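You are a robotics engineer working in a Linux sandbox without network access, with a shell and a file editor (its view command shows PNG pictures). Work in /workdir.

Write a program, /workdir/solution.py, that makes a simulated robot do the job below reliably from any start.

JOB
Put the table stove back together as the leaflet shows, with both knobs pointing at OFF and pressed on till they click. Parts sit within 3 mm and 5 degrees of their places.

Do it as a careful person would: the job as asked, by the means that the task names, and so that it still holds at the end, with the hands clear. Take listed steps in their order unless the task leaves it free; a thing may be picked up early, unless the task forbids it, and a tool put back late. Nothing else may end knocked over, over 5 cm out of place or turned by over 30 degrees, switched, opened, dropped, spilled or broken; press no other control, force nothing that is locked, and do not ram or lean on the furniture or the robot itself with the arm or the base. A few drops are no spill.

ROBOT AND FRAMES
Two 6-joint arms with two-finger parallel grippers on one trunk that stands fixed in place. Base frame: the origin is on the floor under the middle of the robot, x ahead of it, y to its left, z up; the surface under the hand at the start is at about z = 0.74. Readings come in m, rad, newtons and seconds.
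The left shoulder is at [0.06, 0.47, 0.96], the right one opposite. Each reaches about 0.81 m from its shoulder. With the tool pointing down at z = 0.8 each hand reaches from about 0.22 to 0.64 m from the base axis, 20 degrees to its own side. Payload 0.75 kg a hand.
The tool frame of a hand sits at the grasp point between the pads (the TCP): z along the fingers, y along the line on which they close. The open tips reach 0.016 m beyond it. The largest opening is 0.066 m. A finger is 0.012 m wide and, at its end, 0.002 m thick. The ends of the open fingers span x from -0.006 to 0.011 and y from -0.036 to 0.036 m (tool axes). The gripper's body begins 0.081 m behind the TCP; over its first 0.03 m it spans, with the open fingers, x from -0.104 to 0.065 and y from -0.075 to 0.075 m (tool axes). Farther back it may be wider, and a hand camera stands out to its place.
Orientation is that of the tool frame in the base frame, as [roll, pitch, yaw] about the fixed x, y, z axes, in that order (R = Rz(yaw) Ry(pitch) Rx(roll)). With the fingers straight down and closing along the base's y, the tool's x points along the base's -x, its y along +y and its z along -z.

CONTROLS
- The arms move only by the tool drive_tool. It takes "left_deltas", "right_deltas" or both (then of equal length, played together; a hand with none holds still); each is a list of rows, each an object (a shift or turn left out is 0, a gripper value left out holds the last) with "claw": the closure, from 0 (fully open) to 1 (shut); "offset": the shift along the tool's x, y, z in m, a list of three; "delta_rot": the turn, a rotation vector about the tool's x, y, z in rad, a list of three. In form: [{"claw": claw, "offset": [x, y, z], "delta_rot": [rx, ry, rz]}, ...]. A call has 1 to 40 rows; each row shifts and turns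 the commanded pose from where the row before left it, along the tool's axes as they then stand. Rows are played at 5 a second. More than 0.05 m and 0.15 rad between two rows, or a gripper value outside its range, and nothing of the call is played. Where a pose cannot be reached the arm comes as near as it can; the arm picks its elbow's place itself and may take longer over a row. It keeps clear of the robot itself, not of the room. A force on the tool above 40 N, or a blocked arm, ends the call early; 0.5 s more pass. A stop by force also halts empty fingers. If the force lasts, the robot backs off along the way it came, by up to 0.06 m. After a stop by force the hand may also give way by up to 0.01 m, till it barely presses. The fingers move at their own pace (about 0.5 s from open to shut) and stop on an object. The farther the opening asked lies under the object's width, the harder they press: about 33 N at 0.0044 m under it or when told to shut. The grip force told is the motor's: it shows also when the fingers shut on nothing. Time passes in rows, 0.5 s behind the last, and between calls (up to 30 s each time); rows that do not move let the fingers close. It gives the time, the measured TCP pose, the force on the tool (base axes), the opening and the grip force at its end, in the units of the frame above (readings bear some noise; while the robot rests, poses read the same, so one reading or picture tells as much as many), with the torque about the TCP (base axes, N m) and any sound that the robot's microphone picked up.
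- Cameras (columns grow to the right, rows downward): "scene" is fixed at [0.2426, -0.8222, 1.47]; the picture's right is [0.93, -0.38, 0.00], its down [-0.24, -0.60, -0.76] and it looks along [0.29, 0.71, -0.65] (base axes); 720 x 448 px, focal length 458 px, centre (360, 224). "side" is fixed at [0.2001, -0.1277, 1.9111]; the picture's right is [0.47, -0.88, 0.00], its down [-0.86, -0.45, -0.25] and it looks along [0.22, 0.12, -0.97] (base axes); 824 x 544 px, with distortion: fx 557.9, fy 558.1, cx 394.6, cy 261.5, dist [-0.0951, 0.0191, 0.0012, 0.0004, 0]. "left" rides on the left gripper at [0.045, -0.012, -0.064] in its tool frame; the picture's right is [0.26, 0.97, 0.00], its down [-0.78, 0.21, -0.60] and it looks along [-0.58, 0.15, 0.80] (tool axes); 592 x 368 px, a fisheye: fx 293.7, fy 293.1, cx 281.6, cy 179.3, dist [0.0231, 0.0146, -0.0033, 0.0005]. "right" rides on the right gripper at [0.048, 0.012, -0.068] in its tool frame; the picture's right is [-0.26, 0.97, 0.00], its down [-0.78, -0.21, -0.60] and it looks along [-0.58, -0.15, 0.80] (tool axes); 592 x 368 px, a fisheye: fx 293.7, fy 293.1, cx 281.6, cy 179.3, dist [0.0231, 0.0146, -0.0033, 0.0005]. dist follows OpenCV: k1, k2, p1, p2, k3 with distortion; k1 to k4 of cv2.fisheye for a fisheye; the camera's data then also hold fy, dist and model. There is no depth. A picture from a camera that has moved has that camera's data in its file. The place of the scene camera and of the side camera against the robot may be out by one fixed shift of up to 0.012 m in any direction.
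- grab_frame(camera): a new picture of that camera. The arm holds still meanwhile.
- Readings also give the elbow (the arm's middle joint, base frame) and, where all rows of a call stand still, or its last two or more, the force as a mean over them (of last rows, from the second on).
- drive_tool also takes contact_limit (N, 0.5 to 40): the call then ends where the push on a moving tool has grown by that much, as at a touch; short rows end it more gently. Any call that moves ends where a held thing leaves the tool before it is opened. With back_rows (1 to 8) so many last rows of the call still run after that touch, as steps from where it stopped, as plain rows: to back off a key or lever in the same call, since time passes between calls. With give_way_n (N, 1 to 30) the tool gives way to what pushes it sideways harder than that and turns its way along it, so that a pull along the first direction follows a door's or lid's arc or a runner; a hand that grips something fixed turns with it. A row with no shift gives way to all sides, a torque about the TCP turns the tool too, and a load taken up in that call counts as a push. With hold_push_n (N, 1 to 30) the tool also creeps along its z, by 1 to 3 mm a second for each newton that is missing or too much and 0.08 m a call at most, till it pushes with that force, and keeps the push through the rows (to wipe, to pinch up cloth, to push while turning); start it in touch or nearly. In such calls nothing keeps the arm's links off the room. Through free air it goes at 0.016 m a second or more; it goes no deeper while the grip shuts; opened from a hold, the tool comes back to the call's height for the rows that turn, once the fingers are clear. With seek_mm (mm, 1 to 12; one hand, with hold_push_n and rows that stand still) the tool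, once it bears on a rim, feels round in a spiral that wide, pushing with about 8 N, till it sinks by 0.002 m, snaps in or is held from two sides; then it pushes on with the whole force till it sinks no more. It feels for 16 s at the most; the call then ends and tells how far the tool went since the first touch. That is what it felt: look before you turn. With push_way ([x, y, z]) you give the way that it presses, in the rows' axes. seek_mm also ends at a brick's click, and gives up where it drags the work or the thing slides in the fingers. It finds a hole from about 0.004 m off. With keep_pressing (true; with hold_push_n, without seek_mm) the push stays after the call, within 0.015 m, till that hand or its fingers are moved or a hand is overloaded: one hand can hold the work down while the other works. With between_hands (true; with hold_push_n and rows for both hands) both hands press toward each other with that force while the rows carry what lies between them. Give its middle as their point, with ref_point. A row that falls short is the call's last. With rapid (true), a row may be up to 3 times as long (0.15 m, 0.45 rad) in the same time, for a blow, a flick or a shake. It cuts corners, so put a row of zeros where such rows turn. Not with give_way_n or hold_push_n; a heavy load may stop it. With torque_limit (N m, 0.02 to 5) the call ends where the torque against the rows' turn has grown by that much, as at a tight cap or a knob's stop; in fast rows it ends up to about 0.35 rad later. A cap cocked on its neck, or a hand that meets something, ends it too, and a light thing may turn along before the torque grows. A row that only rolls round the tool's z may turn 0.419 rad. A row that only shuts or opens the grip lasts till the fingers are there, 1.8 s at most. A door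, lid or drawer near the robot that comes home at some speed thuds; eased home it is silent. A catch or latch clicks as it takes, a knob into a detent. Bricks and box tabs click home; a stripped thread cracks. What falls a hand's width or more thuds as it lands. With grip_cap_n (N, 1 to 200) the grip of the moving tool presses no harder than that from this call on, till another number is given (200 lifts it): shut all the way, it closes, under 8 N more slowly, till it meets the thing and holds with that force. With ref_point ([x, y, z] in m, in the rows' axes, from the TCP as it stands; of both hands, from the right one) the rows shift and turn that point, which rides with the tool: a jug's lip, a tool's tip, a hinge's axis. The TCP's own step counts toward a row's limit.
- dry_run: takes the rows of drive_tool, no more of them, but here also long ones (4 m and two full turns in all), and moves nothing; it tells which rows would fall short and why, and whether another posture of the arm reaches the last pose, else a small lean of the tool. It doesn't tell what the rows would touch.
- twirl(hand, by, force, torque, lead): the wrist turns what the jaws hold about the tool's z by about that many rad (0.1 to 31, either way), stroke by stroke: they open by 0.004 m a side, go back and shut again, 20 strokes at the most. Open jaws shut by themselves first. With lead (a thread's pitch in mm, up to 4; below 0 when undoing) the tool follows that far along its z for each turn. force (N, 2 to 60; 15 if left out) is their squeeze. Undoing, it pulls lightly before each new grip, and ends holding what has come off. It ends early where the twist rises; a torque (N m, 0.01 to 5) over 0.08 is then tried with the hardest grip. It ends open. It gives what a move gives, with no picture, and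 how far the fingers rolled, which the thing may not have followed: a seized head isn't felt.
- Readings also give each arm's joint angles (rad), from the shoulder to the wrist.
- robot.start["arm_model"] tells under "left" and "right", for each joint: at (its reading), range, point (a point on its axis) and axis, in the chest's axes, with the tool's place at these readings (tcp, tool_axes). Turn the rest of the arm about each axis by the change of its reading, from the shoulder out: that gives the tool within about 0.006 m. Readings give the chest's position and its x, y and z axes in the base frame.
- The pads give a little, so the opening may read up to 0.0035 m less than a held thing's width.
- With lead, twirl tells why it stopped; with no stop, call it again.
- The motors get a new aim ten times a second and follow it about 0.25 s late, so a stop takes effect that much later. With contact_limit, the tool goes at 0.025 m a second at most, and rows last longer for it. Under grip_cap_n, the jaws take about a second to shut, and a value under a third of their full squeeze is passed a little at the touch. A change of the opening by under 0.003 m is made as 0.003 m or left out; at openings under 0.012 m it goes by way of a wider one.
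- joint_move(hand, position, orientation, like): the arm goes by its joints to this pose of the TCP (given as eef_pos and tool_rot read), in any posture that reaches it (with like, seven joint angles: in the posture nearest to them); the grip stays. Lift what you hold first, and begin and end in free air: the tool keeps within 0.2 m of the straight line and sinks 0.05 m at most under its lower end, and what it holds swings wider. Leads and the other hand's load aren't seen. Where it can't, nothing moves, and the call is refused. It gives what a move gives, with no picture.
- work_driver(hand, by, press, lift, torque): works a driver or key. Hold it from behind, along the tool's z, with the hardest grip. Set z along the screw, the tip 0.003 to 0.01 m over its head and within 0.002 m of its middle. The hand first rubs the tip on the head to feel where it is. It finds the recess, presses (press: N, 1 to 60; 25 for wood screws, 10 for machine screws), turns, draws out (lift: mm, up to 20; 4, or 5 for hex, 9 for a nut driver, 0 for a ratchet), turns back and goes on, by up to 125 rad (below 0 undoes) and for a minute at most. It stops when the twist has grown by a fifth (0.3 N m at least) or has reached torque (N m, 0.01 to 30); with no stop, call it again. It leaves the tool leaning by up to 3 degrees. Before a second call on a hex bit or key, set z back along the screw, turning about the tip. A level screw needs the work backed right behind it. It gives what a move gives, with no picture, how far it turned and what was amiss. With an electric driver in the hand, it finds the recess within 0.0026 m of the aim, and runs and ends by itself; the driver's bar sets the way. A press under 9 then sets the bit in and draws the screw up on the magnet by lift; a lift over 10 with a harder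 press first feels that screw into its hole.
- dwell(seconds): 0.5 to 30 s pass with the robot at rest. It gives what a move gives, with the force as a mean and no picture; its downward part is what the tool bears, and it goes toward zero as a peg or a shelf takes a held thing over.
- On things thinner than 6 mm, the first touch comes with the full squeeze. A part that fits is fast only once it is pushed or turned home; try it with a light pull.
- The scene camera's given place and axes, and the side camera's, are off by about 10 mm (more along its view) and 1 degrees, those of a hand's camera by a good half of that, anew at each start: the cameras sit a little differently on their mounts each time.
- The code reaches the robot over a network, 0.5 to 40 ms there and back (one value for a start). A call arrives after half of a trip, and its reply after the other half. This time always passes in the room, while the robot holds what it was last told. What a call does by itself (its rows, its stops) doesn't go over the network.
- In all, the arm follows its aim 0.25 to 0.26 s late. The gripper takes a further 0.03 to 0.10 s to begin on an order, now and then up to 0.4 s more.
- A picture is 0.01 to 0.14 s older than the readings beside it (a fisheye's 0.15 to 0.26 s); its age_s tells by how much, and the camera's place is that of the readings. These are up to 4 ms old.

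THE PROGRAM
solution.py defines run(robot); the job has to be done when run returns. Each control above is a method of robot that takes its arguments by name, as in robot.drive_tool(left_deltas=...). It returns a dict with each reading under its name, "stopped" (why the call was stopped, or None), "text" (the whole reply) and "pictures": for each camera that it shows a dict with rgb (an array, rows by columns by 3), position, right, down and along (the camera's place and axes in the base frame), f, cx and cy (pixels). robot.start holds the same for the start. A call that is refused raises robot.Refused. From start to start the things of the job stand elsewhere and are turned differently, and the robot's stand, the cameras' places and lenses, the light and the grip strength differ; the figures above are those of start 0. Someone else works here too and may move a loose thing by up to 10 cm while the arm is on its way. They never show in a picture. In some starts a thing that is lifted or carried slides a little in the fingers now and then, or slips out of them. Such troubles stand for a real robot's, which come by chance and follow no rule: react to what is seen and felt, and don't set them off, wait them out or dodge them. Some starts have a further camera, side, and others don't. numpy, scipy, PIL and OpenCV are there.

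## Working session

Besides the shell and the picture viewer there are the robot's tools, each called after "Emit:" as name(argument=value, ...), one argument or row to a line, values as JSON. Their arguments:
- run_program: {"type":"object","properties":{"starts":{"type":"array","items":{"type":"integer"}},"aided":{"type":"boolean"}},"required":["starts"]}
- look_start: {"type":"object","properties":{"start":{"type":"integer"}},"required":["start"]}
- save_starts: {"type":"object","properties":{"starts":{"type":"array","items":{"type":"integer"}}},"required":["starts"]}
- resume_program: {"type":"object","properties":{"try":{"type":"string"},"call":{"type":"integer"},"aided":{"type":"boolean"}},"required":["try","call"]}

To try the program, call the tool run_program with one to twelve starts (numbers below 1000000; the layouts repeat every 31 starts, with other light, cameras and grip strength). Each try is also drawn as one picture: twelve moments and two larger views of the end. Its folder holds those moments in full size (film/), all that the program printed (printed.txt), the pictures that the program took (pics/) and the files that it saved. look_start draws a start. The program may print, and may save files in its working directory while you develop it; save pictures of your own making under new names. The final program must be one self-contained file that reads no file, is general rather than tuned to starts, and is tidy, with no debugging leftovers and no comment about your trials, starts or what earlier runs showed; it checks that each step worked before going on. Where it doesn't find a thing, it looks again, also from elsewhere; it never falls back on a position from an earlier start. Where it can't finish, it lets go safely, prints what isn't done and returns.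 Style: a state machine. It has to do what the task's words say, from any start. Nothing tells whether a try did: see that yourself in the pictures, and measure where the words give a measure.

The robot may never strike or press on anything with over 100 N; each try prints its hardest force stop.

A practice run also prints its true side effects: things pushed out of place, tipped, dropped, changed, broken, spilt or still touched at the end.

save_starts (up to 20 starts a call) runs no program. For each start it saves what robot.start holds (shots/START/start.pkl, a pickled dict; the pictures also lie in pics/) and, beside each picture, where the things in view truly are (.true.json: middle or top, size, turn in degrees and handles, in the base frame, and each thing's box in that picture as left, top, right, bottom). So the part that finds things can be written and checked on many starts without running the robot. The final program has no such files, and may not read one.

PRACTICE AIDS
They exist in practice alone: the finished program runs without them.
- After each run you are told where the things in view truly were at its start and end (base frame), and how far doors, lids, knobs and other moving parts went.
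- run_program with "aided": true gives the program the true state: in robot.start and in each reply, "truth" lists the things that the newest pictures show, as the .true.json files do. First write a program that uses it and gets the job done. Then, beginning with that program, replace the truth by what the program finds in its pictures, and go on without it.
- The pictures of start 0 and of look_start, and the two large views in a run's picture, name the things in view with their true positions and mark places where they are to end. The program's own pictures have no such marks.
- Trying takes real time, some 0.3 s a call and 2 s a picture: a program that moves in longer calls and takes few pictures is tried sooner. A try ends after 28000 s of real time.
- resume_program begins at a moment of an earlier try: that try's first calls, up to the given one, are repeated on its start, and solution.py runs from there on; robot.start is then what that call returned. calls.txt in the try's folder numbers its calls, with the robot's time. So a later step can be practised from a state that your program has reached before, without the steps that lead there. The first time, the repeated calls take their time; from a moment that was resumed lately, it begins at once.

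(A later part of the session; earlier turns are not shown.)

```bash
cd /workdir; cat > summ2.py <<'E'
import pickle, json, glob, numpy as np
def truth(s):
    th={}
    for f in sorted(glob.glob(f'shots/{s}/pics/*.true.json')):
        for t in json.load(open(f))['things']:
            k=(t['name'],tuple(t['centre']))
            if k not in th: th[k]=t
    return [t for k,t in sorted(th.items())]
if __name__=='__main__':
  for s in range(31):
    T=truth(s)
    st=[t for t in T if t['name']=='table stove'][0]
    o=f"{s:2d} st{st['centre'][:2]}"
    ab={'drip bowl':'B','large burner':'LB','small burner':'SB','large burner cap':'LC','small burner cap':'SC','pan support':'P','stove knob':'K'}
    for t in T:
        if t['name'] in ab:
            c=t['centre']
            o+=f" {ab[t['name']]}({c[0]*1000:.0f},{c[1]*1000:.0f}"+(f",z{c[2]*1000:.0f}" if t['foot_top_z'][0]!=0.748 else '')+(f",T{t['tilt']}" if t['tilt'] else '')+")"
        elif 'board' not in t['name'] and t['name']!='table stove': o+=' ['+t['name']+']'
    print(o)
E
python3 summ2.py
```

```text
 0 st[0.51, 0.0] B(347,428) B(370,-421) LB(308,-199) LC(315,-90) P(583,419) P(645,-341) SB(328,196) SC(281,108) K(315,-31) K(315,31)
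 1 st[0.56, 0.0] B(364,400) B(410,-365) LB(391,-234,z763,T69) LC(371,-86) P(641,361) P(642,-352) SB(325,242,z760) SC(348,137) K(368,35) K(370,-27)
 2 st[0.61, -0.05] B(460,-415) B(479,446) LB(403,-298,z766,T55) LC(415,-140) P(648,-415) P(753,387,z765,T4) SB(407,186,z760,T79) SC(366,51,z751,T28) K(415,-81) K(415,-19)
 3 st[0.56, 0.0] B(398,449) B(410,-365) LB(368,-198) LC(365,-90) P(594,458) P(598,-365) SB(338,235,z760) SC(314,140,z751,T24) K(365,-31) K(365,31)
 4 st[0.551, -0.085] B(341,307) B(443,-479) LB(361,-284) LC(365,-190) P(627,313,z767,T5) P(631,-461) SB(359,109) SC(365,-10) K(365,-131) K(365,-69)
 5 st[0.56, 0.0] B(373,-428) B(405,395) LB(345,-237,z763,T69) LC(365,-90) P(598,-365) P(637,466,z766,T4) SB(361,196) SC(348,127) K(365,-31) K(365,31)
 6 st[0.51, 0.015] B(385,-374) B(388,378) LB(315,-173) LC(312,-93) P(572,-363) P(659,412,z765,T4) SB(312,241,z760,T79) SC(305,87) K(307,28) K(310,-34)
 7 st[0.56, 0.0] B(372,-435) B(373,369) LB(340,-206) LC(418,-301) P(598,-365) P(653,408,z766,T5) SB(333,182) SC(341,94) K(365,-31) K(365,31)
 8 st[0.56, 0.0] B(362,-377) B(372,465) LB(378,-240,z765,T57) LC(365,-90) P(598,-365) P(601,399) SB(333,178) SC(373,98) K(365,-31) K(365,31)
 9 st[0.559, 0.003] B(407,428) B(410,-365) LB(365,-238,z760) LC(352,-87) P(598,-365) P(652,490,z765,T4) SB(321,239,z760) SC(341,130) K(356,-28) K(360,34)
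10 st[0.66, -0.1] B(478,-535) B(528,289) LB(453,-301) LC(519,-402) P(698,-465) P(742,374,z766,T5) SB(430,135,z760) SC(431,20) K(465,-131) K(465,-69)
11 st[0.56, 0.0] B(359,-413) B(394,447) LB(354,-195) LC(364,-83) P(598,-365) P(626,474) SB(342,253,z760,T79) SC(366,97) K(365,-24) K(366,38)
12 st[0.56, 0.0] B(364,-346) B(446,376) LB(365,-200) LC(365,-90) P(598,-365) P(704,410,z766,T5) SB(381,194) SC(376,105) K(365,-31) K(365,31)
13 st[0.56, 0.0] B(371,-377) B(402,391) LB(338,-186) LC(353,-84) P(598,-365) P(606,478,z767,T5) SB(358,215) SC(355,96) K(354,-25) K(354,37)
14 st[0.56, 0.0] B(407,466) B(410,-365) LB(352,-246,z766,T55) LC(365,-90) P(598,-365) P(687,432,z765,T4) SB(320,227,z760) SC(333,138) K(365,-31) K(365,31)
15 st[0.61, 0.05] B(460,-315) B(463,431) LB(406,-141) LC(417,-45) P(648,-315) P(648,462) SB(355,292,z760,T80) SC(414,135) K(415,76) K(416,14)
16 st[0.51, 0.06] B(337,441) B(343,-296) LB(296,-135) LC(309,-34) P(530,-283) P(609,478,z766,T5) SB(313,259) SC(293,182) K(307,87) K(308,25)
17 st[0.556, -0.048] B(389,340) B(410,-415) LB(333,-220) LC(365,-140) P(598,-415) P(647,364) SB(311,170,z764,T17) SC(373,55) K(365,-81) K(365,-19)
18 st[0.61, -0.05] B(416,-503) B(442,383) LB(390,-280,z760) LC(392,-134) P(648,-415) P(720,423,z765,T4) SB(378,155) SC(394,46) K(393,-75) K(393,-13)
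19 st[0.56, 0.0] B(410,-365) B(419,432) LB(325,-236,z760) LC(349,-153) P(598,-365) P(644,419,z766,T5) SB(358,166) SC(360,86) K(361,27) K(363,-35)
20 st[0.56, -0.1] B(359,-530) B(418,277) LB(364,-327,z760) LC(354,-189) P(561,-442) P(666,384,z765,T4) SB(385,149,z764,T15) SC(358,-9) K(355,-130) K(357,-68)
21 st[0.56, 0.0] B(410,-365) B(459,364) LB(330,-176) LC(366,-84) P(598,-365) P(678,435,z765,T4) SB(335,236,z760) SC(363,96) K(364,37) K(365,-25)
22 st[0.51, 0.1] B(328,-333) B(383,531) LB(317,-143,z765,T54) LC(311,11) P(590,-242) P(598,545,z766,T5) SB(314,291) SC(304,191) K(306,132) K(309,70)
23 st[0.56, 0.05] B(380,441) B(410,-315) LB(363,-192,z765,T57) LC(365,-40) P(598,-315) P(681,473,z766,T5) SB(307,238,z764,T16) SC(342,154) K(365,19) K(365,81)
24 st[0.51, -0.05] B(360,-415) B(390,338) LB(288,-247) LC(315,-140) P(548,-415) P(618,371) SB(289,146) SC(315,40) K(315,-81) K(315,-19)
25 st[0.56, 0.0] B(359,-434) B(416,390) LB(338,-238,z764,T59) LC(356,-110) P(598,-365) P(668,444,z765,T4) SB(346,153) SC(365,90) K(365,-31) K(365,31)
26 st[0.51, 0.0] B(347,430) B(360,-365) LB(323,-240,z760) LC(295,-138) P(548,-365) P(640,411) SB(308,247,z762,T70) SC(316,93) K(310,-28) K(313,34)
27 st[0.56, 0.0] B(378,-435) B(387,397) LB(368,-190) LC(357,-93) P(598,-365) P(650,383) SB(379,247,z760) SC(363,87) K(359,-34) K(361,28)
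28 st[0.51, 0.05] B(350,448) B(360,-315) LB(298,-142) LC(321,-46) P(548,-315) P(610,497) SB(296,205) SC(315,134) K(317,75) K(319,13)
29 st[0.56, 0.0] B(362,-371) B(393,376) LB(366,-226,z760) LC(367,-142) P(598,-365) P(700,396,z765,T4) SB(321,253,z760,T79) SC(362,116) K(361,-28) K(364,33)
30 st[0.56, 0.0] B(410,-365) B(426,478) LB(331,-201) LC(365,-94) P(598,-365) P(664,397) SB(372,205) SC(368,86) K(366,-35) K(367,27)
```

```bash
cd /workdir; python3 -c "
from PIL import Image
im=Image.open('shots/0/pics/000_side.png'); im.crop((340,0,600,230)).resize((1300,1150),Image.LANCZOS).save('pics/leaf0.png')
im=Image.open('shots/1/pics/000_side.png'); im.resize((1648,1088),Image.LANCZOS).save('pics/side1.png')
"
```

```text
(no output)
```

View /workdir/pics/leaf0.png

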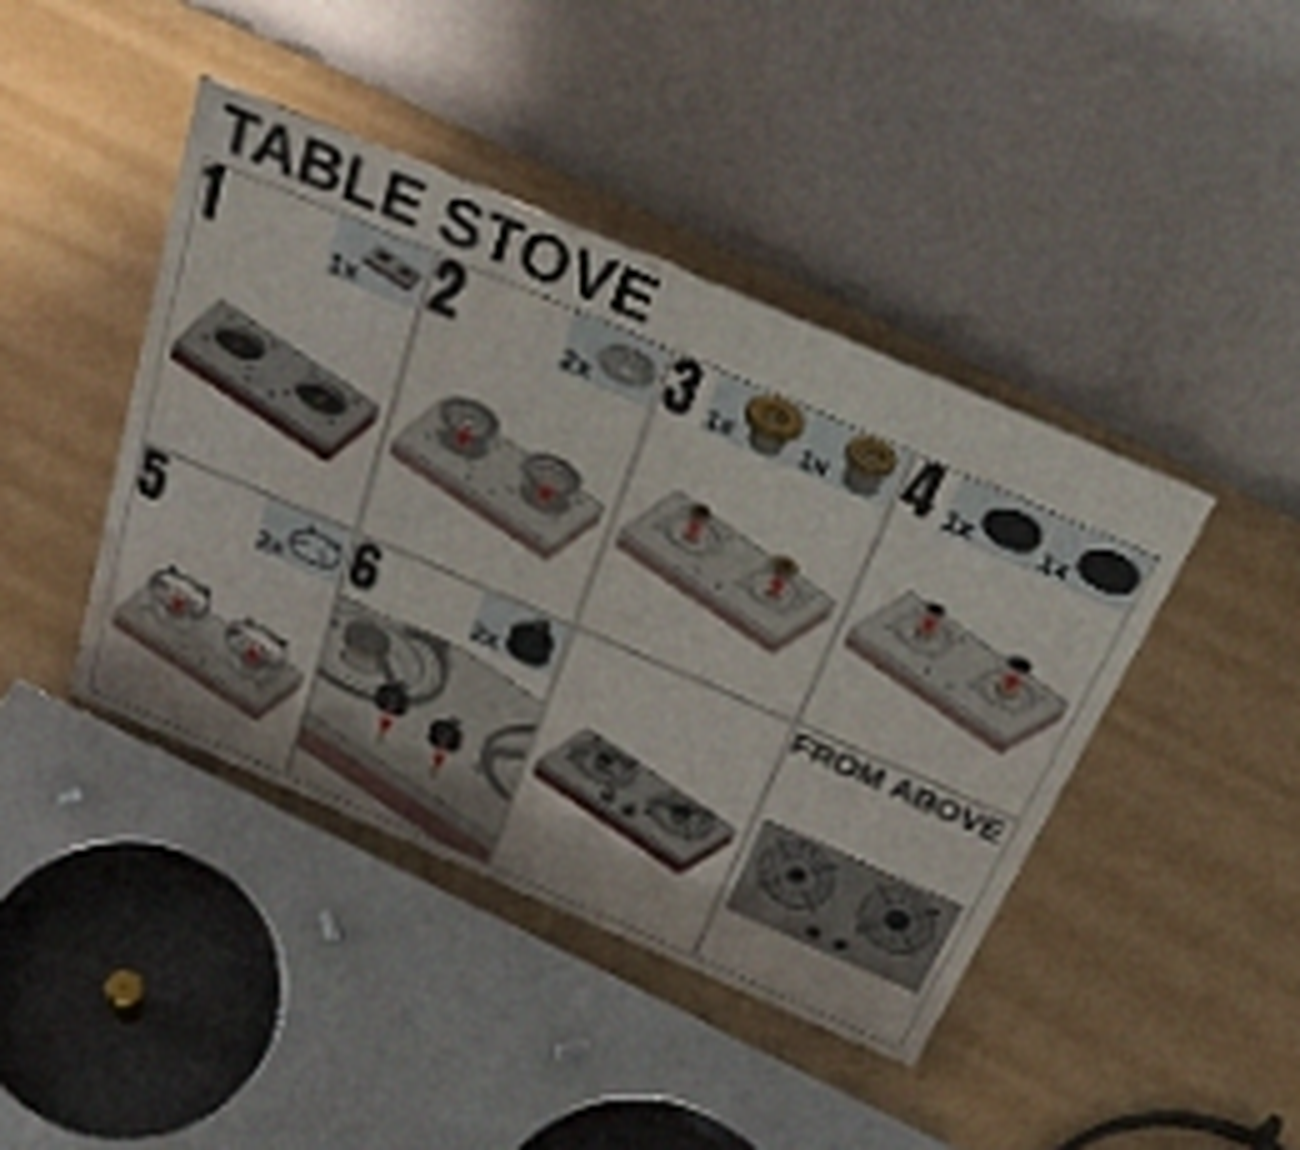

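View /workdir/pics/side1.png

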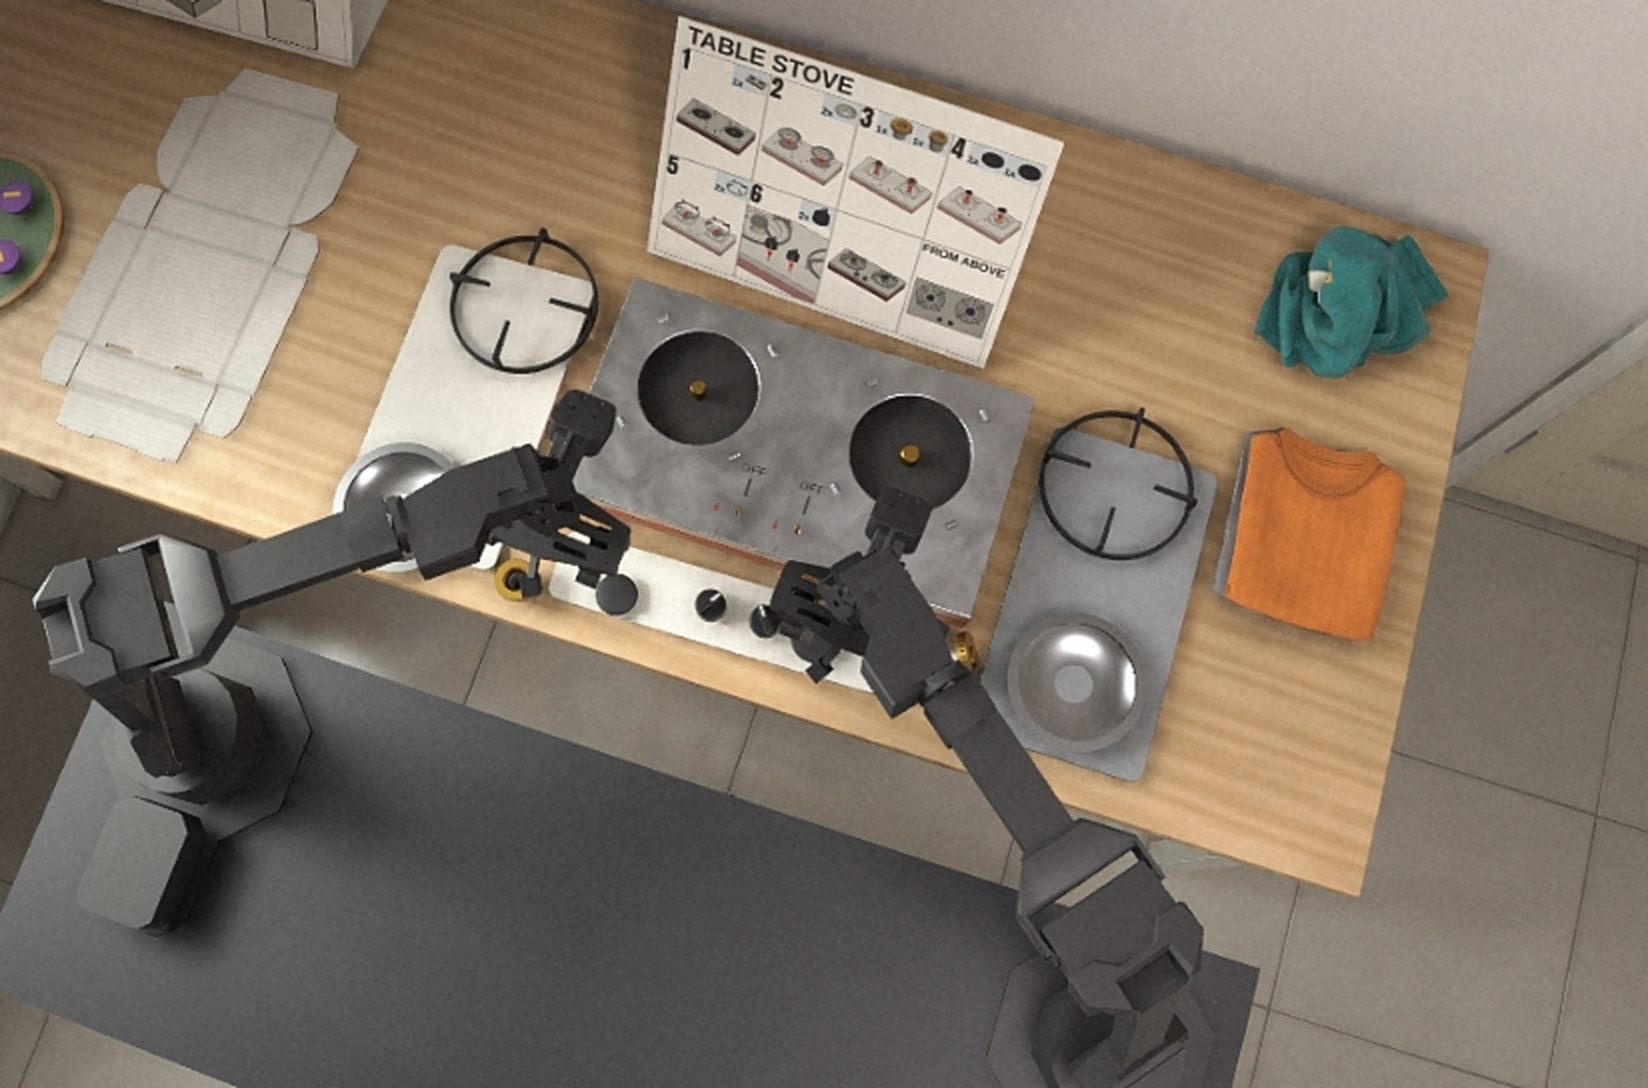

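```bash
cd /workdir; cat > solution.py <<'E'
import numpy as np, time
from scipy.spatial.transform import Rotation as Rot
def run(robot):
    print([a for a in dir(robot) if not a.startswith('_')])
    s=robot.start
    def show(r,h='right'):
        print(r['time'], r[h+'_eef_pos'], r[h+'_tool_rot'], r[h+'_contact_force'], r[h+'_grip_width'], r['stopped'], list(r.get('pictures',{}).keys()))
    show(s)
    t=time.time()
    r=robot.drive_tool(right_deltas=[{'offset':[0,0,0]}]); show(r); print(r['text']); print(r.keys()); print(time.time()-t)
    for i in range(3):
        r=robot.drive_tool(right_deltas=[{'offset':[0,0,0]}]); show(r)
    for i in range(3):
        r=robot.drive_tool(right_deltas=[{'offset':[-0.025,0,0]}]*2); show(r)
    for i in range(5):
        r=robot.drive_tool(right_deltas=[{'offset':[0,0.002,0]}]); show(r)
    for i in range(5):
        r=robot.drive_tool(right_deltas=[{'offset':[0,-0.002,0]}]); show(r)
    for i in range(2):
        r=robot.drive_tool(right_deltas=[{'offset':[0,0,0.025]}]*2); show(r)
    for i in range(5):
        r=robot.drive_tool(right_deltas=[{'offset':[0,0,-0.002]}]); show(r)
    r=robot.dwell(seconds=2); show(r); print(r['text'])
    r=robot.grab_frame(camera='right'); print(r['text']); print(r.keys())
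    r=robot.dry_run(right_deltas=[{'offset':[-0.5,0,0]}]); print(r)
    r=robot.joint_move(hand='right',position=[0.45,-0.1,0.95],orientation=[np.pi,0,np.pi]); show(r); print(r['text'])
    r=robot.grab_frame(camera='right'); print(r.get('truth'))
    r=robot.drive_tool(right_deltas=[{'claw':1}]); show(r)
    r=robot.grab_frame(camera='right')
E
```

```text
(no output)
```

Emit:
run_program(
  starts=[0],
  aided=true,
)

```text
start 0: the program ran to its end; ended at 23 s after 31 calls; force stops 0; side effects: none; picture: runs/003_start0/film.png
truly, at the start (base frame, m): table stove middle [0.51, 0.0, 0.782], turned -90.0 degrees; drip bowl middle [0.347, 0.428, 0.757], turned 95.0 degrees; pan support middle [0.583, 0.419, 0.767], turned 115.0 degrees; small burner middle [0.328, 0.196, 0.768], turned -175.0 degrees; small burner cap middle [0.281, 0.108, 0.755], turned -98.0 degrees; drip bowl middle [0.37, -0.421, 0.757], turned 103.0 degrees; pan support middle [0.645, -0.341, 0.767], turned -179.0 degrees; large burner middle [0.308, -0.199, 0.768], turned -23.0 degrees; large burner cap middle [0.315, -0.09, 0.755], turned -90.0 degrees; stove knob middle [0.315, 0.031, 0.762], turned -125.0 degrees; stove knob middle [0.315, -0.031, 0.762], turned -55.0 degrees; narrow white board middle [0.315, 0.0, 0.744], turned -90.0 degrees; long grey board middle [0.488, -0.358, 0.744], turned -90.0 degrees
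truly, at the end (base frame, m): table stove middle [0.51, 0.0, 0.782], turned -90.0 degrees; drip bowl middle [0.347, 0.428, 0.757], turned 95.0 degrees; pan support middle [0.583, 0.419, 0.767], turned 115.0 degrees; small burner middle [0.328, 0.196, 0.768], turned -175.0 degrees; small burner cap middle [0.281, 0.108, 0.755], turned -98.0 degrees; drip bowl middle [0.37, -0.421, 0.757], turned 103.0 degrees; pan support middle [0.645, -0.341, 0.767], turned -179.0 degrees; large burner middle [0.308, -0.199, 0.768], turned -23.0 degrees; large burner cap middle [0.315, -0.09, 0.755], turned -90.0 degrees; stove knob middle [0.315, 0.031, 0.762], turned -125.0 degrees; stove knob middle [0.315, -0.031, 0.762], turned -55.0 degrees; narrow white board middle [0.315, 0.0, 0.744], turned -90.0 degrees; long grey board middle [0.488, -0.358, 0.744], turned -90.0 degrees; stove leaflet middle [0.775, 0.024, 0.873], turned -87.0 degrees
35, 0.9401]
right_tool_rot: [-3.121, -0.019, -3.134]
right_contact_force: [-10.9, -10.6, -3.1]
right_moment: [-0.05, 0.06, 0.09]
right_grip_width: 0.066
right_gripper_force: 0.1
right_joint angles: [0.759, 0.7, 0.0, 0.908, -0.002, 1.562, 0.75]
right_elbow: [0.2331, -0.3059, 1.151]
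chest position: [0.0001, -0.0001, 0.9601]
chest axes: [[1.0, 0.0, 0.0], [0.0, 1.0, 0.0], [0.0, 0.0, 1.0]]
[{'name': 'table stove', 'centre': [0.51, 0.0, 0.782], 'size': [0.47, 0.26, 0.084], 'yaw': -90.0, 'tilt': 0, 'foot_top_z': [0.74, 0.824]}, {'name': 'drip bowl', 'centre': [0.347, 0.428, 0.757], 'size': [0.15, 0.15, 0.019], 'yaw': 95.0, 'tilt': 0, 'foot_top_z': [0.748, 0.767]}, {'name': 'pan support', 'centre': [0.583, 0.419, 0.767], 'size': [0.174, 0.174, 0.038], 'yaw': 115.0, 'tilt': 0, 'foot_top_z': [0.748, 0.786]}, {'name': 'small burner', 'centre': [0.328, 0.196, 0.768], 'size': [0.046, 0.046, 0.041], 'yaw': -175.0, 'tilt': 0, 'foot_top_z': [0.748, 0.789]}, {'name': 'small burner cap', 'centre': [0.281, 0.108, 0.755], 'size': [0.046, 0.046, 0.014], 'yaw': -98.0, 'tilt': 0, 'foot_top_z': [0.748, 0.762]}, {'name': 'drip bowl', 'centre': [0.37, -0.421, 0.757], 'size': [0.15, 0.15, 0.019], 'yaw': 103.0, 'tilt': 0, 'foot_top_z': [0.748, 0.767]}, {'name': 'pan support', 'centre': [0.645, -0.341, 0.767], 'size': [0.174, 0.174, 0.038], 'yaw': -179.0, 'tilt': 0, 'foot_top_z': [0.748, 0.786]}, {'name': 'large burner', 'centre': [0.308, -0.199, 0.768], 'size': [0.058, 0.058, 0.041], 'yaw': -23.0, 'tilt': 0, 'foot_top_z': [0.748, 0.789]}, {'name': 'large burner cap', 'centre': [0.315, -0.09, 0.755], 'size': [0.058, 0.058, 0.014], 'yaw': -90.0, 'tilt': 0, 'foot_top_z': [0.748, 0.762]}, {'name': 'stove knob', 'centre': [0.315, 0.031, 0.762], 'size': [0.034, 0.034, 0.029], 'yaw': -125.0, 'tilt': 0, 'foot_top_z': [0.748, 0.777]}, {'name': 'stove knob', 'centre': [0.315, -0.031, 0.762], 'size': [0.034, 0.034, 0.029], 'yaw': -55.0, 'tilt': 0, 'foot_top_z': [0.748, 0.777]}, {'name': 'narrow white board', 'centre': [0.315, 0.0, 0.744], 'size': [0.42, 0.08, 0.008], 'yaw': -90.0, 'tilt':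 0, 'foot_top_z': [0.74, 0.748]}, {'name': 'long grey board', 'centre': [0.488, -0.358, 0.744], 'size': [0.195, 0.365, 0.008], 'yaw': -90.0, 'tilt': 0, 'foot_top_z': [0.74, 0.748]}, {'name': 'stove leaflet', 'centre': [0.775, 0.024, 0.873], 'size': [0.42, 0.193, 0.265], 'yaw': -87.0, 'tilt': 0, 'foot_top_z': [0.74, 1.005]}]
23.0 [0.4472, -0.1029, 0.9396] [-3.122, -0.019, -3.138] [-11.2, -9.7, -1.7] 0.0 None []
```

```bash
cd /workdir; ls runs runs/003_start0 runs/003_start0/*/; cut -c1-400 runs/003_start0/printed.txt | grep -v "^left_\|^chest"; cat runs/003_start0/calls.txt | cut -c1-150 | head
```

```text
runs:
003_start0

runs/003_start0:
calls.txt
film
film.png
pics
printed.txt
solution.py

runs/003_start0/film/:
00_0s.png
01_0s.png
02_6s.png
03_6s.png
04_11s.png
05_11s.png
06_16s.png
07_16s.png
08_22s.png
09_22s.png
10_23s.png
11_23s.png

runs/003_start0/pics/:
000_left.json
000_left.png
000_right.json
000_right.png
000_scene.json
000_scene.png
000_side.json
000_side.png
029_right.json
029_right.png
033_right.json
033_right.png
035_right.json
035_right.png
['Refused', 'start']
0.0 [0.3145, -0.1621, 1.103] [-3.126, -0.014, -3.138] [-0.3, 0.0, -0.5] 0.066 None ['scene', 'right', 'left', 'side']
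0.8 [0.3144, -0.1626, 1.103] [-3.124, -0.014, -3.138] [-2.8, -4.0, -4.6] 0.066 None []
time: 0.8
right_eef_pos: [0.3144, -0.1626, 1.103]
right_tool_rot: [-3.124, -0.014, -3.138]
right_contact_force: [-2.8, -4.0, -4.6]
right_mean force: [-2.68, -3.74, -3.01]
right_moment: [0.13, -0.04, 0.04]
right_grip_width: 0.066
right_gripper_force: 0.1
right_joint angles: [0.88, 0.169, 0.0, 1.211, 0.0, 1.785, 0.874]
right_elbow: [0.1301, -0.3858, 1.246]
right joints allow a turn about the tool's z of: [2.094, -3.84]
dict_keys(['stopped', 'text', 'time', 'left_eef_pos', 'left_tool_rot', 'left_contact_force', 'left_mean force', 'left_moment', 'left_grip_width', 'left_gripper_force', 'left_joint angles', 'left_elbow', 'right_eef_pos', 'right_tool_rot', 'right_contact_force', 'right_mean force', 'right_moment', 'right_grip_width', 'right_gripper_force', 'right_joint angles', 'right_elbow', "right joints allow a t
0.25606346130371094
1.5 [0.3145, -0.1626, 1.1031] [-3.124, -0.014, -3.138] [-4.1, -3.7, -3.2] 0.066 None []
2.2 [0.3145, -0.1625, 1.1032] [-3.124, -0.014, -3.138] [-2.6, -3.6, -3.7] 0.066 None []
2.9 [0.3145, -0.1625, 1.1032] [-3.124, -0.014, -3.138] [-3.6, -4.6, -3.3] 0.066 None []
3.8 [0.3612, -0.1616, 1.1034] [-3.124, -0.016, -3.14] [-9.1, -8.1, -6.1] 0.066 None []
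4.8 [0.4132, -0.1611, 1.1026] [-3.124, -0.017, -3.14] [-12.0, -9.9, -7.5] 0.066 None []
5.8 [0.4475, -0.1611, 1.1027] [-3.127, -0.016, -3.14] [-2.3, -1.6, -1.1] 0.066 None []
6.5 [0.448, -0.1608, 1.1027] [-3.129, -0.014, -3.14] [-1.1, -0.2, 1.3] 0.066 None []
7.2 [0.4478, -0.1605, 1.1028] [-3.129, -0.012, -3.14] [-0.5, -0.2, 1.0] 0.066 None []
7.9 [0.4481, -0.1602, 1.1027] [-3.131, -0.012, -3.14] [-0.8, -1.2, 1.3] 0.066 None []
8.6 [0.4485, -0.1602, 1.1017] [-3.129, -0.012, -3.14] [-0.8, -2.0, 2.0] 0.066 None []
9.4 [0.4481, -0.1591, 1.1007] [-3.128, -0.014, -3.14] [-1.3, -2.1, 1.8] 0.066 None []
10.2 [0.4477, -0.159, 1.0997] [-3.126, -0.016, -3.14] [-4.1, -4.1, 0.1] 0.066 None []
10.9 [0.4491, -0.1579, 1.0908] [-3.117, -0.028, -3.14] [10.8, 8.5, 4.0] 0.066 None []
11.6 [0.448, -0.1588, 1.0916] [-3.117, -0.027, -3.14] [11.3, 10.9, 4.7] 0.066 None []
12.3 [0.4471, -0.1595, 1.0905] [-3.117, -0.027, -3.14] [13.7, 11.7, 7.5] 0.066 None []
13.0 [0.4472, -0.1607, 1.091] [-3.117, -0.027, -3.138] [13.7, 12.4, 6.7] 0.066 None []
13.9 [0.4462, -0.1627, 1.0411] [-3.117, -0.028, -3.138] [13.8, 11.0, 5.3] 0.066 None []
14.8 [0.446, -0.1639, 0.9914] [-3.116, -0.028, -3.138] [11.8, 10.4, 1.7] 0.066 None []
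15.6 [0.4456, -0.1643, 0.9917] [-3.116, -0.028, -3.138] [6.8, 5.5, -0.4] 0.066 None []
16.3 [0.4452, -0.1648, 0.9924] [-3.116, -0.03, -3.138] [7.8, 5.7, -0.9] 0.066 None []
17.0 [0.4443, -0.1653, 0.9933] [-3.112, -0.033, -3.138] [3.3, 4.7, -2.7] 0.066 None []
17.7 [0.4435, -0.1662, 0.9943] [-3.11, -0.037, -3.138] [0.2, 0.4, -4.0] 0.066 None []
18.4 [0.4434, -0.166, 0.9968] [-3.11, -0.035, -3.138] [-0.9, 0.6, -5.2] 0.066 None []
20.9 [0.4437, -0.166, 0.9977] [-3.112, -0.033, -3.138] [0.5, 0.2, -4.1] 0.066 None []
time: 20.9
right_eef_pos: [0.4437, -0.166, 0.9977]
right_tool_rot: [-3.112, -0.033, -3.138]
right_contact_force: [0.5, 0.2, -4.1]
right_mean force: [-0.31, 0.48, -4.55]
right_moment: [0.04, -0.13, -0.09]
right_grip_width: 0.066
right_gripper_force: 0.0
right_joint angles: [0.67, 0.511, 0.0, 1.045, -0.002, 1.632, 0.667]
right_elbow: [0.2161, -0.3471, 1.1929]
taken
dict_keys(['stopped', 'text', 'taken', 'truth', 'pictures'])
{'stopped': None, 'text': 'right hand would fall short: row 1 (row 1: the arm is stretched; short by 0.43 m and 0.0 rad; no clear posture reaches the last pose from here)', 'right hand would fall short': 'row 1 (row 1: the arm is stretched; short by 0.43 m and 0.0 rad; no clear posture reaches the last pose from here)', 'truth': [{'name': 'table stove', 'centre': [0.51, 0.0, 0.782], 'size': [0.47,
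21.9 [0.4465, -0.1035, 0.9401] [-3.121, -0.019, -3.134] [-10.9, -10.6, -3.1] 0.066 None []
time: 21.9
right_eef_pos: [0.4465, -0.1035, 0.9401]
right_tool_rot: [-3.121, -0.019, -3.134]
right_contact_force: [-10.9, -10.6, -3.1]
right_moment: [-0.05, 0.06, 0.09]
right_grip_width: 0.066
right_gripper_force: 0.1
right_joint angles: [0.759, 0.7, 0.0, 0.908, -0.002, 1.562, 0.75]
right_elbow: [0.2331, -0.3059, 1.151]
[{'name': 'table stove', 'centre': [0.51, 0.0, 0.782], 'size': [0.47, 0.26, 0.084], 'yaw': -90.0, 'tilt': 0, 'foot_top_z': [0.74, 0.824]}, {'name': 'drip bowl', 'centre': [0.347, 0.428, 0.757], 'size': [0.15, 0.15, 0.019], 'yaw': 95.0, 'tilt': 0, 'foot_top_z': [0.748, 0.767]}, {'name': 'pan support', 'centre': [0.583, 0.419, 0.767], 'size': [0.174, 0.174, 0.038], 'yaw': 115.0, 'tilt': 0, 'foot_top
23.0 [0.4472, -0.1029, 0.9396] [-3.122, -0.019, -3.138] [-11.2, -9.7, -1.7] 0.0 None []
1 0.8 s drive_tool
2 1.5 s drive_tool
3 2.2 s drive_tool
4 2.9 s drive_tool
5 3.8 s drive_tool
6 4.8 s drive_tool
7 5.8 s drive_tool
8 6.5 s drive_tool
9 7.2 s drive_tool
10 7.9 s drive_tool
```

View /workdir/runs/003_start0/film.png

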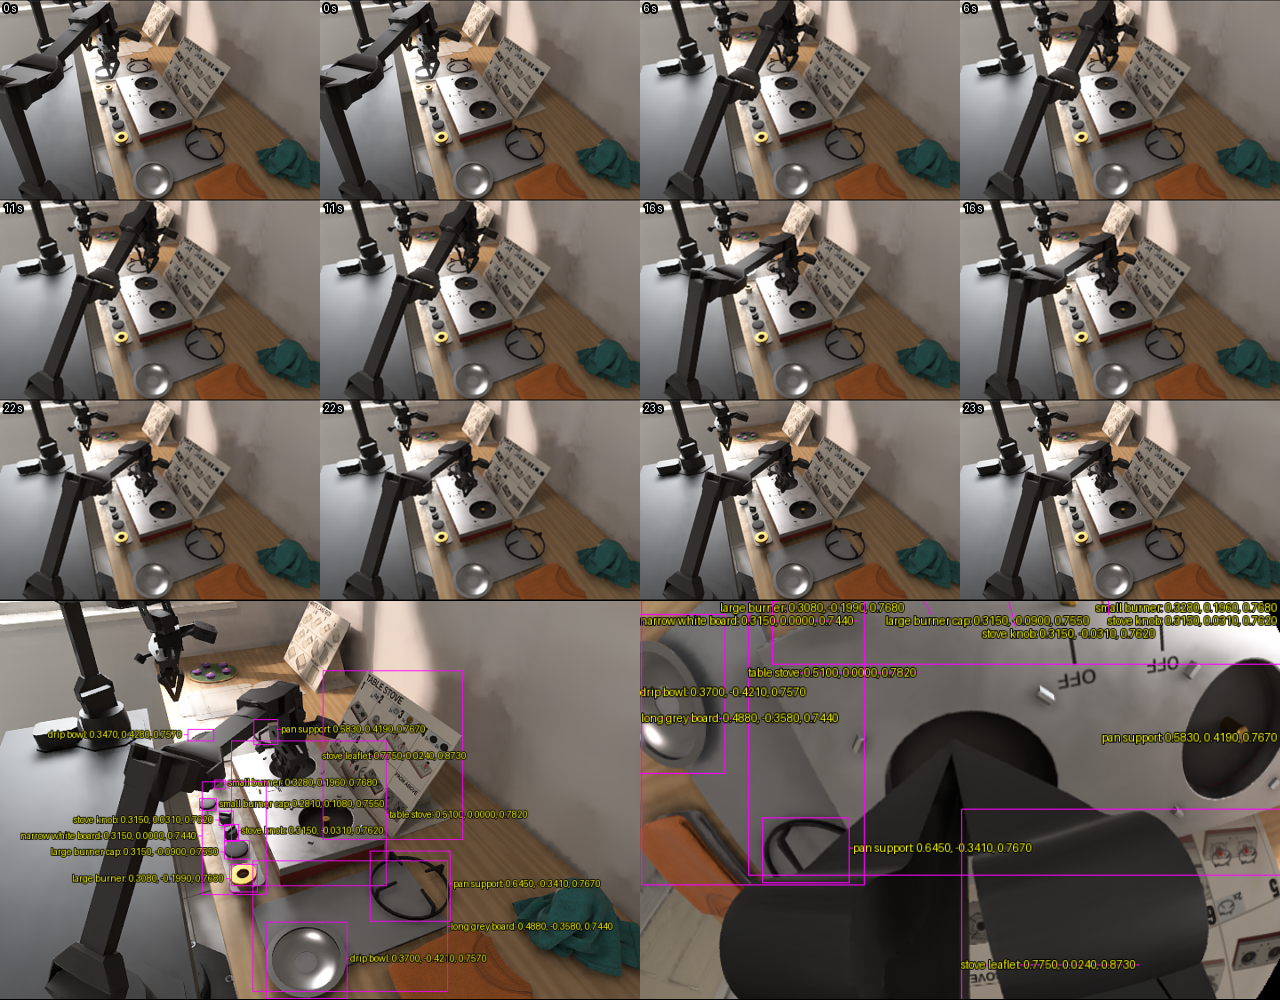

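```bash
mkdir -p /workdir/dev && cd /workdir/dev && cat > base0.py <<'E'
import math
import numpy as np
import cv2
from scipy.spatial.transform import Rotation

def rot(v): return Rotation.from_rotvec(v).as_matrix()
def rotvec(R): return Rotation.from_matrix(R).as_rotvec()
def rx(a): return rot([a,0,0])
def ry(a): return rot([0,a,0])
def rz(a): return rot([0,0,a])
DOWN=np.diag([-1.,1.,-1.])
def tool_axes(heading, lean=0., roll=0.):
    return rz(heading)@ry(-lean)@rx(roll)@DOWN

class Arm:
    def __init__(s, robot, name):
        s.robot, s.name = robot, name
        s.read(robot.start); s.cp, s.cR = s.p.copy(), s.R.copy()
    def read(s, r):
        n=s.name; s.r=r
        s.p=np.array(r[n+'_eef_pos']); s.R=Rotation.from_euler('xyz',r[n+'_tool_rot']).as_matrix()
        s.f=np.array(r[n+'_contact_force']); s.w=r[n+'_grip_width']; s.q=np.array(r[n+'_joint angles'])
    def go(s,p,R=None,step=0.04,claw=None,**kw):
        R=s.cR if R is None else R
        p=np.array(p,float); d=p-s.cp; w=rotvec(s.cR.T@R)
        n=max(1,int(math.ceil(max(np.linalg.norm(d)/step,np.linalg.norm(w)/0.14))))
        rows=[]; Rk=s.cR
        for k in range(n):
            rows.append({'offset':(Rk.T@d/n).tolist(),'delta_rot':(w/n).tolist()}); Rk=Rk@rot(w/n)
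        if claw is not None: rows[0]['claw']=claw
        for i in range(0,n,40):
            r=s.robot.drive_tool(**{s.name+'_deltas':rows[i:i+40]},**kw)
        s.cp,s.cR=p,R; s.read(r)
        if r['stopped']: print('STOPPED',r['stopped']); s.cp,s.cR=s.p.copy(),s.R.copy()
        return r
    def grip(s,c,**kw):
        r=s.robot.drive_tool(**{s.name+'_deltas':[{'claw':c}]},**kw); s.read(r); return r
    def pic(s):
        return s.robot.grab_frame(camera=s.name)['pictures'][s.name]
E
cat > ex1.py <<'E'
import pickle
def run(robot):
    L,R=Arm(robot,'left'),Arm(robot,'right')
    log=[]
    def shot(a,tag):
        p=a.pic(); log.append(dict(tag=tag,hand=a.name,p=a.p,R=a.R,q=a.q,cp=a.cp,cR=a.cR,f=a.f,w=a.w,pic=p))
        print(tag,np.round(a.p-a.cp,4),np.round(rotvec(a.R@a.cR.T),3),a.f)
    d=math.radians
    L.go([0.28,0.35,1.05],tool_axes(0))
    for tag,p,h,l in [('front',[0.27,-0.12,0.93],0,0),('lb',[0.28,-0.20,0.83],0,0),('lb2',[0.26,-0.20,0.82],0,20),('lc',[0.28,-0.10,0.82],0,0),
        ('k',[0.30,-0.03,0.81],0,0),('k2',[0.28,-0.03,0.80],0,25),('up',[0.28,-0.03,0.9],0,0),('sp',[0.40,-0.03,0.87],0,0),('sp2',[0.42,-0.03,0.85],0,0),('sp3',[0.40,-0.03,0.86],0,25),
        ('w',[0.46,-0.115,0.90],0,0),('w2',[0.50,-0.115,0.86],0,0),('w3',[0.48,-0.14,0.88],40,20),('st',[0.38,-0.08,1.02],0,0),
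        ('b',[0.31,-0.42,0.9],0,0),('b2',[0.31,-0.42,0.81],0,0),('b3',[0.28,-0.42,0.81],0,30),('p',[0.55,-0.34,0.9],0,0),('p2',[0.56,-0.34,0.82],0,10),('p3',[0.53,-0.34,0.83],0,35),('up',[0.3,-0.34,1.0],0,0)]:
        R.go(p,tool_axes(d(h),d(l))); shot(R,tag)
    for tag,p,h,l in [('sb',[0.30,0.2,0.9],0,0),('sb',[0.30,0.2,0.83],0,0),('sb2',[0.28,0.2,0.82],0,25),('sc',[0.25,0.11,0.82],0,0),('up',[0.3,0.11,0.95],0,0),('w',[0.47,0.115,0.89],0,0),('leaf',[0.58,0.05,0.97],-20,45),('up',[0.4,0.1,1.0],0,0)]:
        L.go(p,tool_axes(d(h),d(l))); shot(L,tag)
    for c in (0.25,0.5,0.75,1):
        L.grip(c); shot(L,'grip%g'%c)
    pickle.dump(log,open('log.pkl','wb'))
E
cat base0.py ex1.py > ../solution.py
```

```text
(no output)
```

Emit:
run_program(
  starts=[0],
)

```text
start 0: the program ran to its end; ended at 48 s after 67 calls; force stops 0; side effects: none; picture: runs/004_start0/film.png
truly, at the start (base frame, m): table stove middle [0.51, 0.0, 0.782], turned -90.0 degrees; drip bowl middle [0.347, 0.428, 0.757], turned 95.0 degrees; pan support middle [0.583, 0.419, 0.767], turned 115.0 degrees; small burner middle [0.328, 0.196, 0.768], turned -175.0 degrees; small burner cap middle [0.281, 0.108, 0.755], turned -98.0 degrees; drip bowl middle [0.37, -0.421, 0.757], turned 103.0 degrees; pan support middle [0.645, -0.341, 0.767], turned -179.0 degrees; large burner middle [0.308, -0.199, 0.768], turned -23.0 degrees; large burner cap middle [0.315, -0.09, 0.755], turned -90.0 degrees; stove knob middle [0.315, 0.031, 0.762], turned -125.0 degrees; stove knob middle [0.315, -0.031, 0.762], turned -55.0 degrees; narrow white board middle [0.315, 0.0, 0.744], turned -90.0 degrees; long grey board middle [0.488, -0.358, 0.744], turned -90.0 degrees
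truly, at the end (base frame, m): table stove middle [0.51, 0.0, 0.782], turned -90.0 degrees; drip bowl middle [0.347, 0.428, 0.757], turned 95.0 degrees; pan support middle [0.583, 0.419, 0.767], turned 115.0 degrees; small burner middle [0.328, 0.196, 0.768], turned -175.0 degrees; small burner cap middle [0.281, 0.108, 0.755], turned -98.0 degrees; drip bowl middle [0.37, -0.421, 0.757], turned 103.0 degrees; pan support middle [0.645, -0.341, 0.767], turned -179.0 degrees; large burner middle [0.308, -0.199, 0.768], turned -23.0 degrees; large burner cap middle [0.315, -0.09, 0.755], turned -90.0 degrees; stove knob middle [0.315, 0.031, 0.762], turned -125.0 degrees; stove knob middle [0.315, -0.031, 0.762], turned -55.0 degrees; narrow white board middle [0.315, 0.0, 0.744], turned -90.0 degrees; long grey board middle [0.488, -0.358, 0.744], turned -90.0 degrees; long white board middle [0.462, 0.403, 0.744], turned -97.0 degrees; stove leaflet middle [0.775, 0.024, 0.873], turned -87.0 degrees; folded orange t-shirt middle [0.605, -0.575, 0.771], turned -89.0 degrees
truly, parts that move: white cake box right front ear turns from 90 (shut) to 0 (open) degrees: -0 at the start, -0 to -0 on the way, -0 at the end
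front [0.0039 0.     0.0047] [ 0.007 -0.009  0.001] [1.6 0.6 3.4]
lb [0.0031 0.0061 0.0069] [ 0.009 -0.01  -0.002] [-0.3  1.5  3.4]
lb2 [ 0.0034  0.0014 -0.0003] [ 0.     0.    -0.005] [ 3.6  6.9 -3.7]
lc [-0.0017 -0.001   0.0034] [ 0.002 -0.009  0.004] [-4.9 -7.   1.6]
k [ 0.0026 -0.003   0.0013] [-0.004 -0.001  0.004] [-4.2 -8.7  1.5]
k2 [ 0.0021 -0.002  -0.0062] [-0.016  0.005 -0.006] [ 3.8 10.5 -3.8]
up [-0.0015 -0.004  -0.0121] [-0.025 -0.002  0.002] [-0.4  0.3 -5.1]
sp [ 0.0003 -0.0021 -0.0001] [-0.002 -0.002 -0.004] [ -9.4 -12.5  -1.3]
sp2 [-0.0018 -0.0002 -0.0004] [-0.002 -0.002  0.002] [-10.6 -13.   -1.1]
sp3 [ 0.0013 -0.0018 -0.0098] [-0.016  0.014 -0.002] [ 7.1 12.  -2.8]
w [ 0.0014 -0.0021 -0.0002] [-0.004 -0.002 -0.005] [-10.5  -8.5  -0.9]
w2 [-0.0013  0.0011  0.0003] [-0.002  0.003  0.001] [-12.7 -10.8  -1.1]
w3 [-0.0022  0.0027 -0.0079] [-0.007  0.016  0.001] [ 9.4  8.7 -1.9]
st [ 0.0007 -0.0034 -0.0008] [-0.002 -0.004  0.006] [ -9.  -11.   -4.1]
b [-0.0004  0.0035 -0.0023] [0.011 0.003 0.   ] [ 6.6  2.9 -0.1]
b2 [0.002  0.0043 0.004 ] [ 0.014 -0.011  0.002] [0.3 1.8 1.9]
b3 [0.0098 0.0011 0.0006] [ 0.011  0.112 -0.005] [ 5.8  0.4 -0.9]
p [ 0.0114  0.0039 -0.0324] [0.006 0.119 0.005] [-12.9  -2.6  -0.5]
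p2 [ 0.0063  0.0006 -0.0343] [ 0.014  0.13  -0.002] [ 6.5  1.1 -1.1]
p3 [ 0.0076 -0.0003 -0.0369] [ 0.007  0.142 -0.01 ] [ 9.4  2.  -4.7]
up [ 0.0295 -0.0029 -0.0114] [ 0.004  0.129 -0.006] [-0.4 -0.8 -3.4]
sb [-0.0014  0.0033  0.0011] [0.002 0.005 0.002] [-4.1  5.8 -0.7]
sb [ 0.0036 -0.002   0.0052] [-0.009 -0.005  0.004] [0.8 0.3 3. ]
sb2 [ 0.0023 -0.0001 -0.0013] [0.003 0.01  0.008] [ 3.6 -5.6 -4. ]
sc [-0.0015  0.0019  0.002 ] [-0.002 -0.007 -0.009] [-4.   6.1  2.3]
up [-0.003   0.0027 -0.0094] [ 0.016  0.014 -0.004] [ 0.2 -1.  -4.3]
w [-0.0009  0.0018  0.0017] [0.001 0.009 0.006] [-10.    8.3  -0.8]
leaf [ 0.0002  0.0043 -0.0151] [0.012 0.034 0.012] [ 6.3 -4.4 -2.2]
up [ 0.004  -0.0003 -0.0068] [ 0.011  0.009 -0.002] [ 10.6 -10.4   2.1]
grip0.25 [ 0.0028  0.0002 -0.0075] [ 0.011  0.012 -0.002] [ 12.  -11.3   2.8]
grip0.5 [ 0.0027  0.0002 -0.0074] [ 0.011  0.012 -0.002] [ 8.7 -8.7  0.8]
grip0.75 [ 0.0026  0.0002 -0.0072] [ 0.011  0.012 -0.002] [ 9.  -8.7  0.8]
grip1 [ 0.0025  0.0002 -0.0071] [ 0.011  0.012 -0.002] [ 8.6 -9.5  1. ]
```

```bash
cd /workdir; ls runs/004_start0; cat > dev/sheet.py <<'E'
import numpy as np, cv2
def sheet(ims, path, cols=3, scale=1.0, labels=None):
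    ims=[cv2.resize(np.ascontiguousarray(i),None,fx=scale,fy=scale,interpolation=cv2.INTER_CUBIC if scale>1 else cv2.INTER_AREA) if scale!=1 else np.ascontiguousarray(i).copy() for i in ims]
    h=max(i.shape[0] for i in ims); w=max(i.shape[1] for i in ims)
    rows=(len(ims)+cols-1)//cols
    S=np.zeros((rows*h,cols*w,3),np.uint8)
    for k,i in enumerate(ims):
        if i.ndim==2: i=cv2.cvtColor(i,cv2.COLOR_GRAY2RGB)
        if labels: cv2.putText(i,str(labels[k]),(4,16),0,0.5,(255,255,0),1,cv2.LINE_AA)
        S[k//cols*h:k//cols*h+i.shape[0],k%cols*w:k%cols*w+i.shape[1]]=i
    cv2.imwrite(path,S[...,::-1])
E
python3 -c "
import pickle,sys; sys.path.insert(0,'dev')
from sheet import sheet
L=pickle.load(open('runs/004_start0/log.pkl','rb'))
g=lambda x:(255*(x/255.)**0.7).astype('uint8')
for n,(a,b) in enumerate([(0,9),(9,20),(21,33)]):
    sheet([g(l['pic']['rgb']) for l in L[a:b]],f'pics/s{n}.png',3,1.0,[f\"{a+i} \"+l['tag'] for i,l in enumerate(L[a:b])])
"
```

```text
calls.txt
film
film.png
log.pkl
pics
printed.txt
solution.py
```

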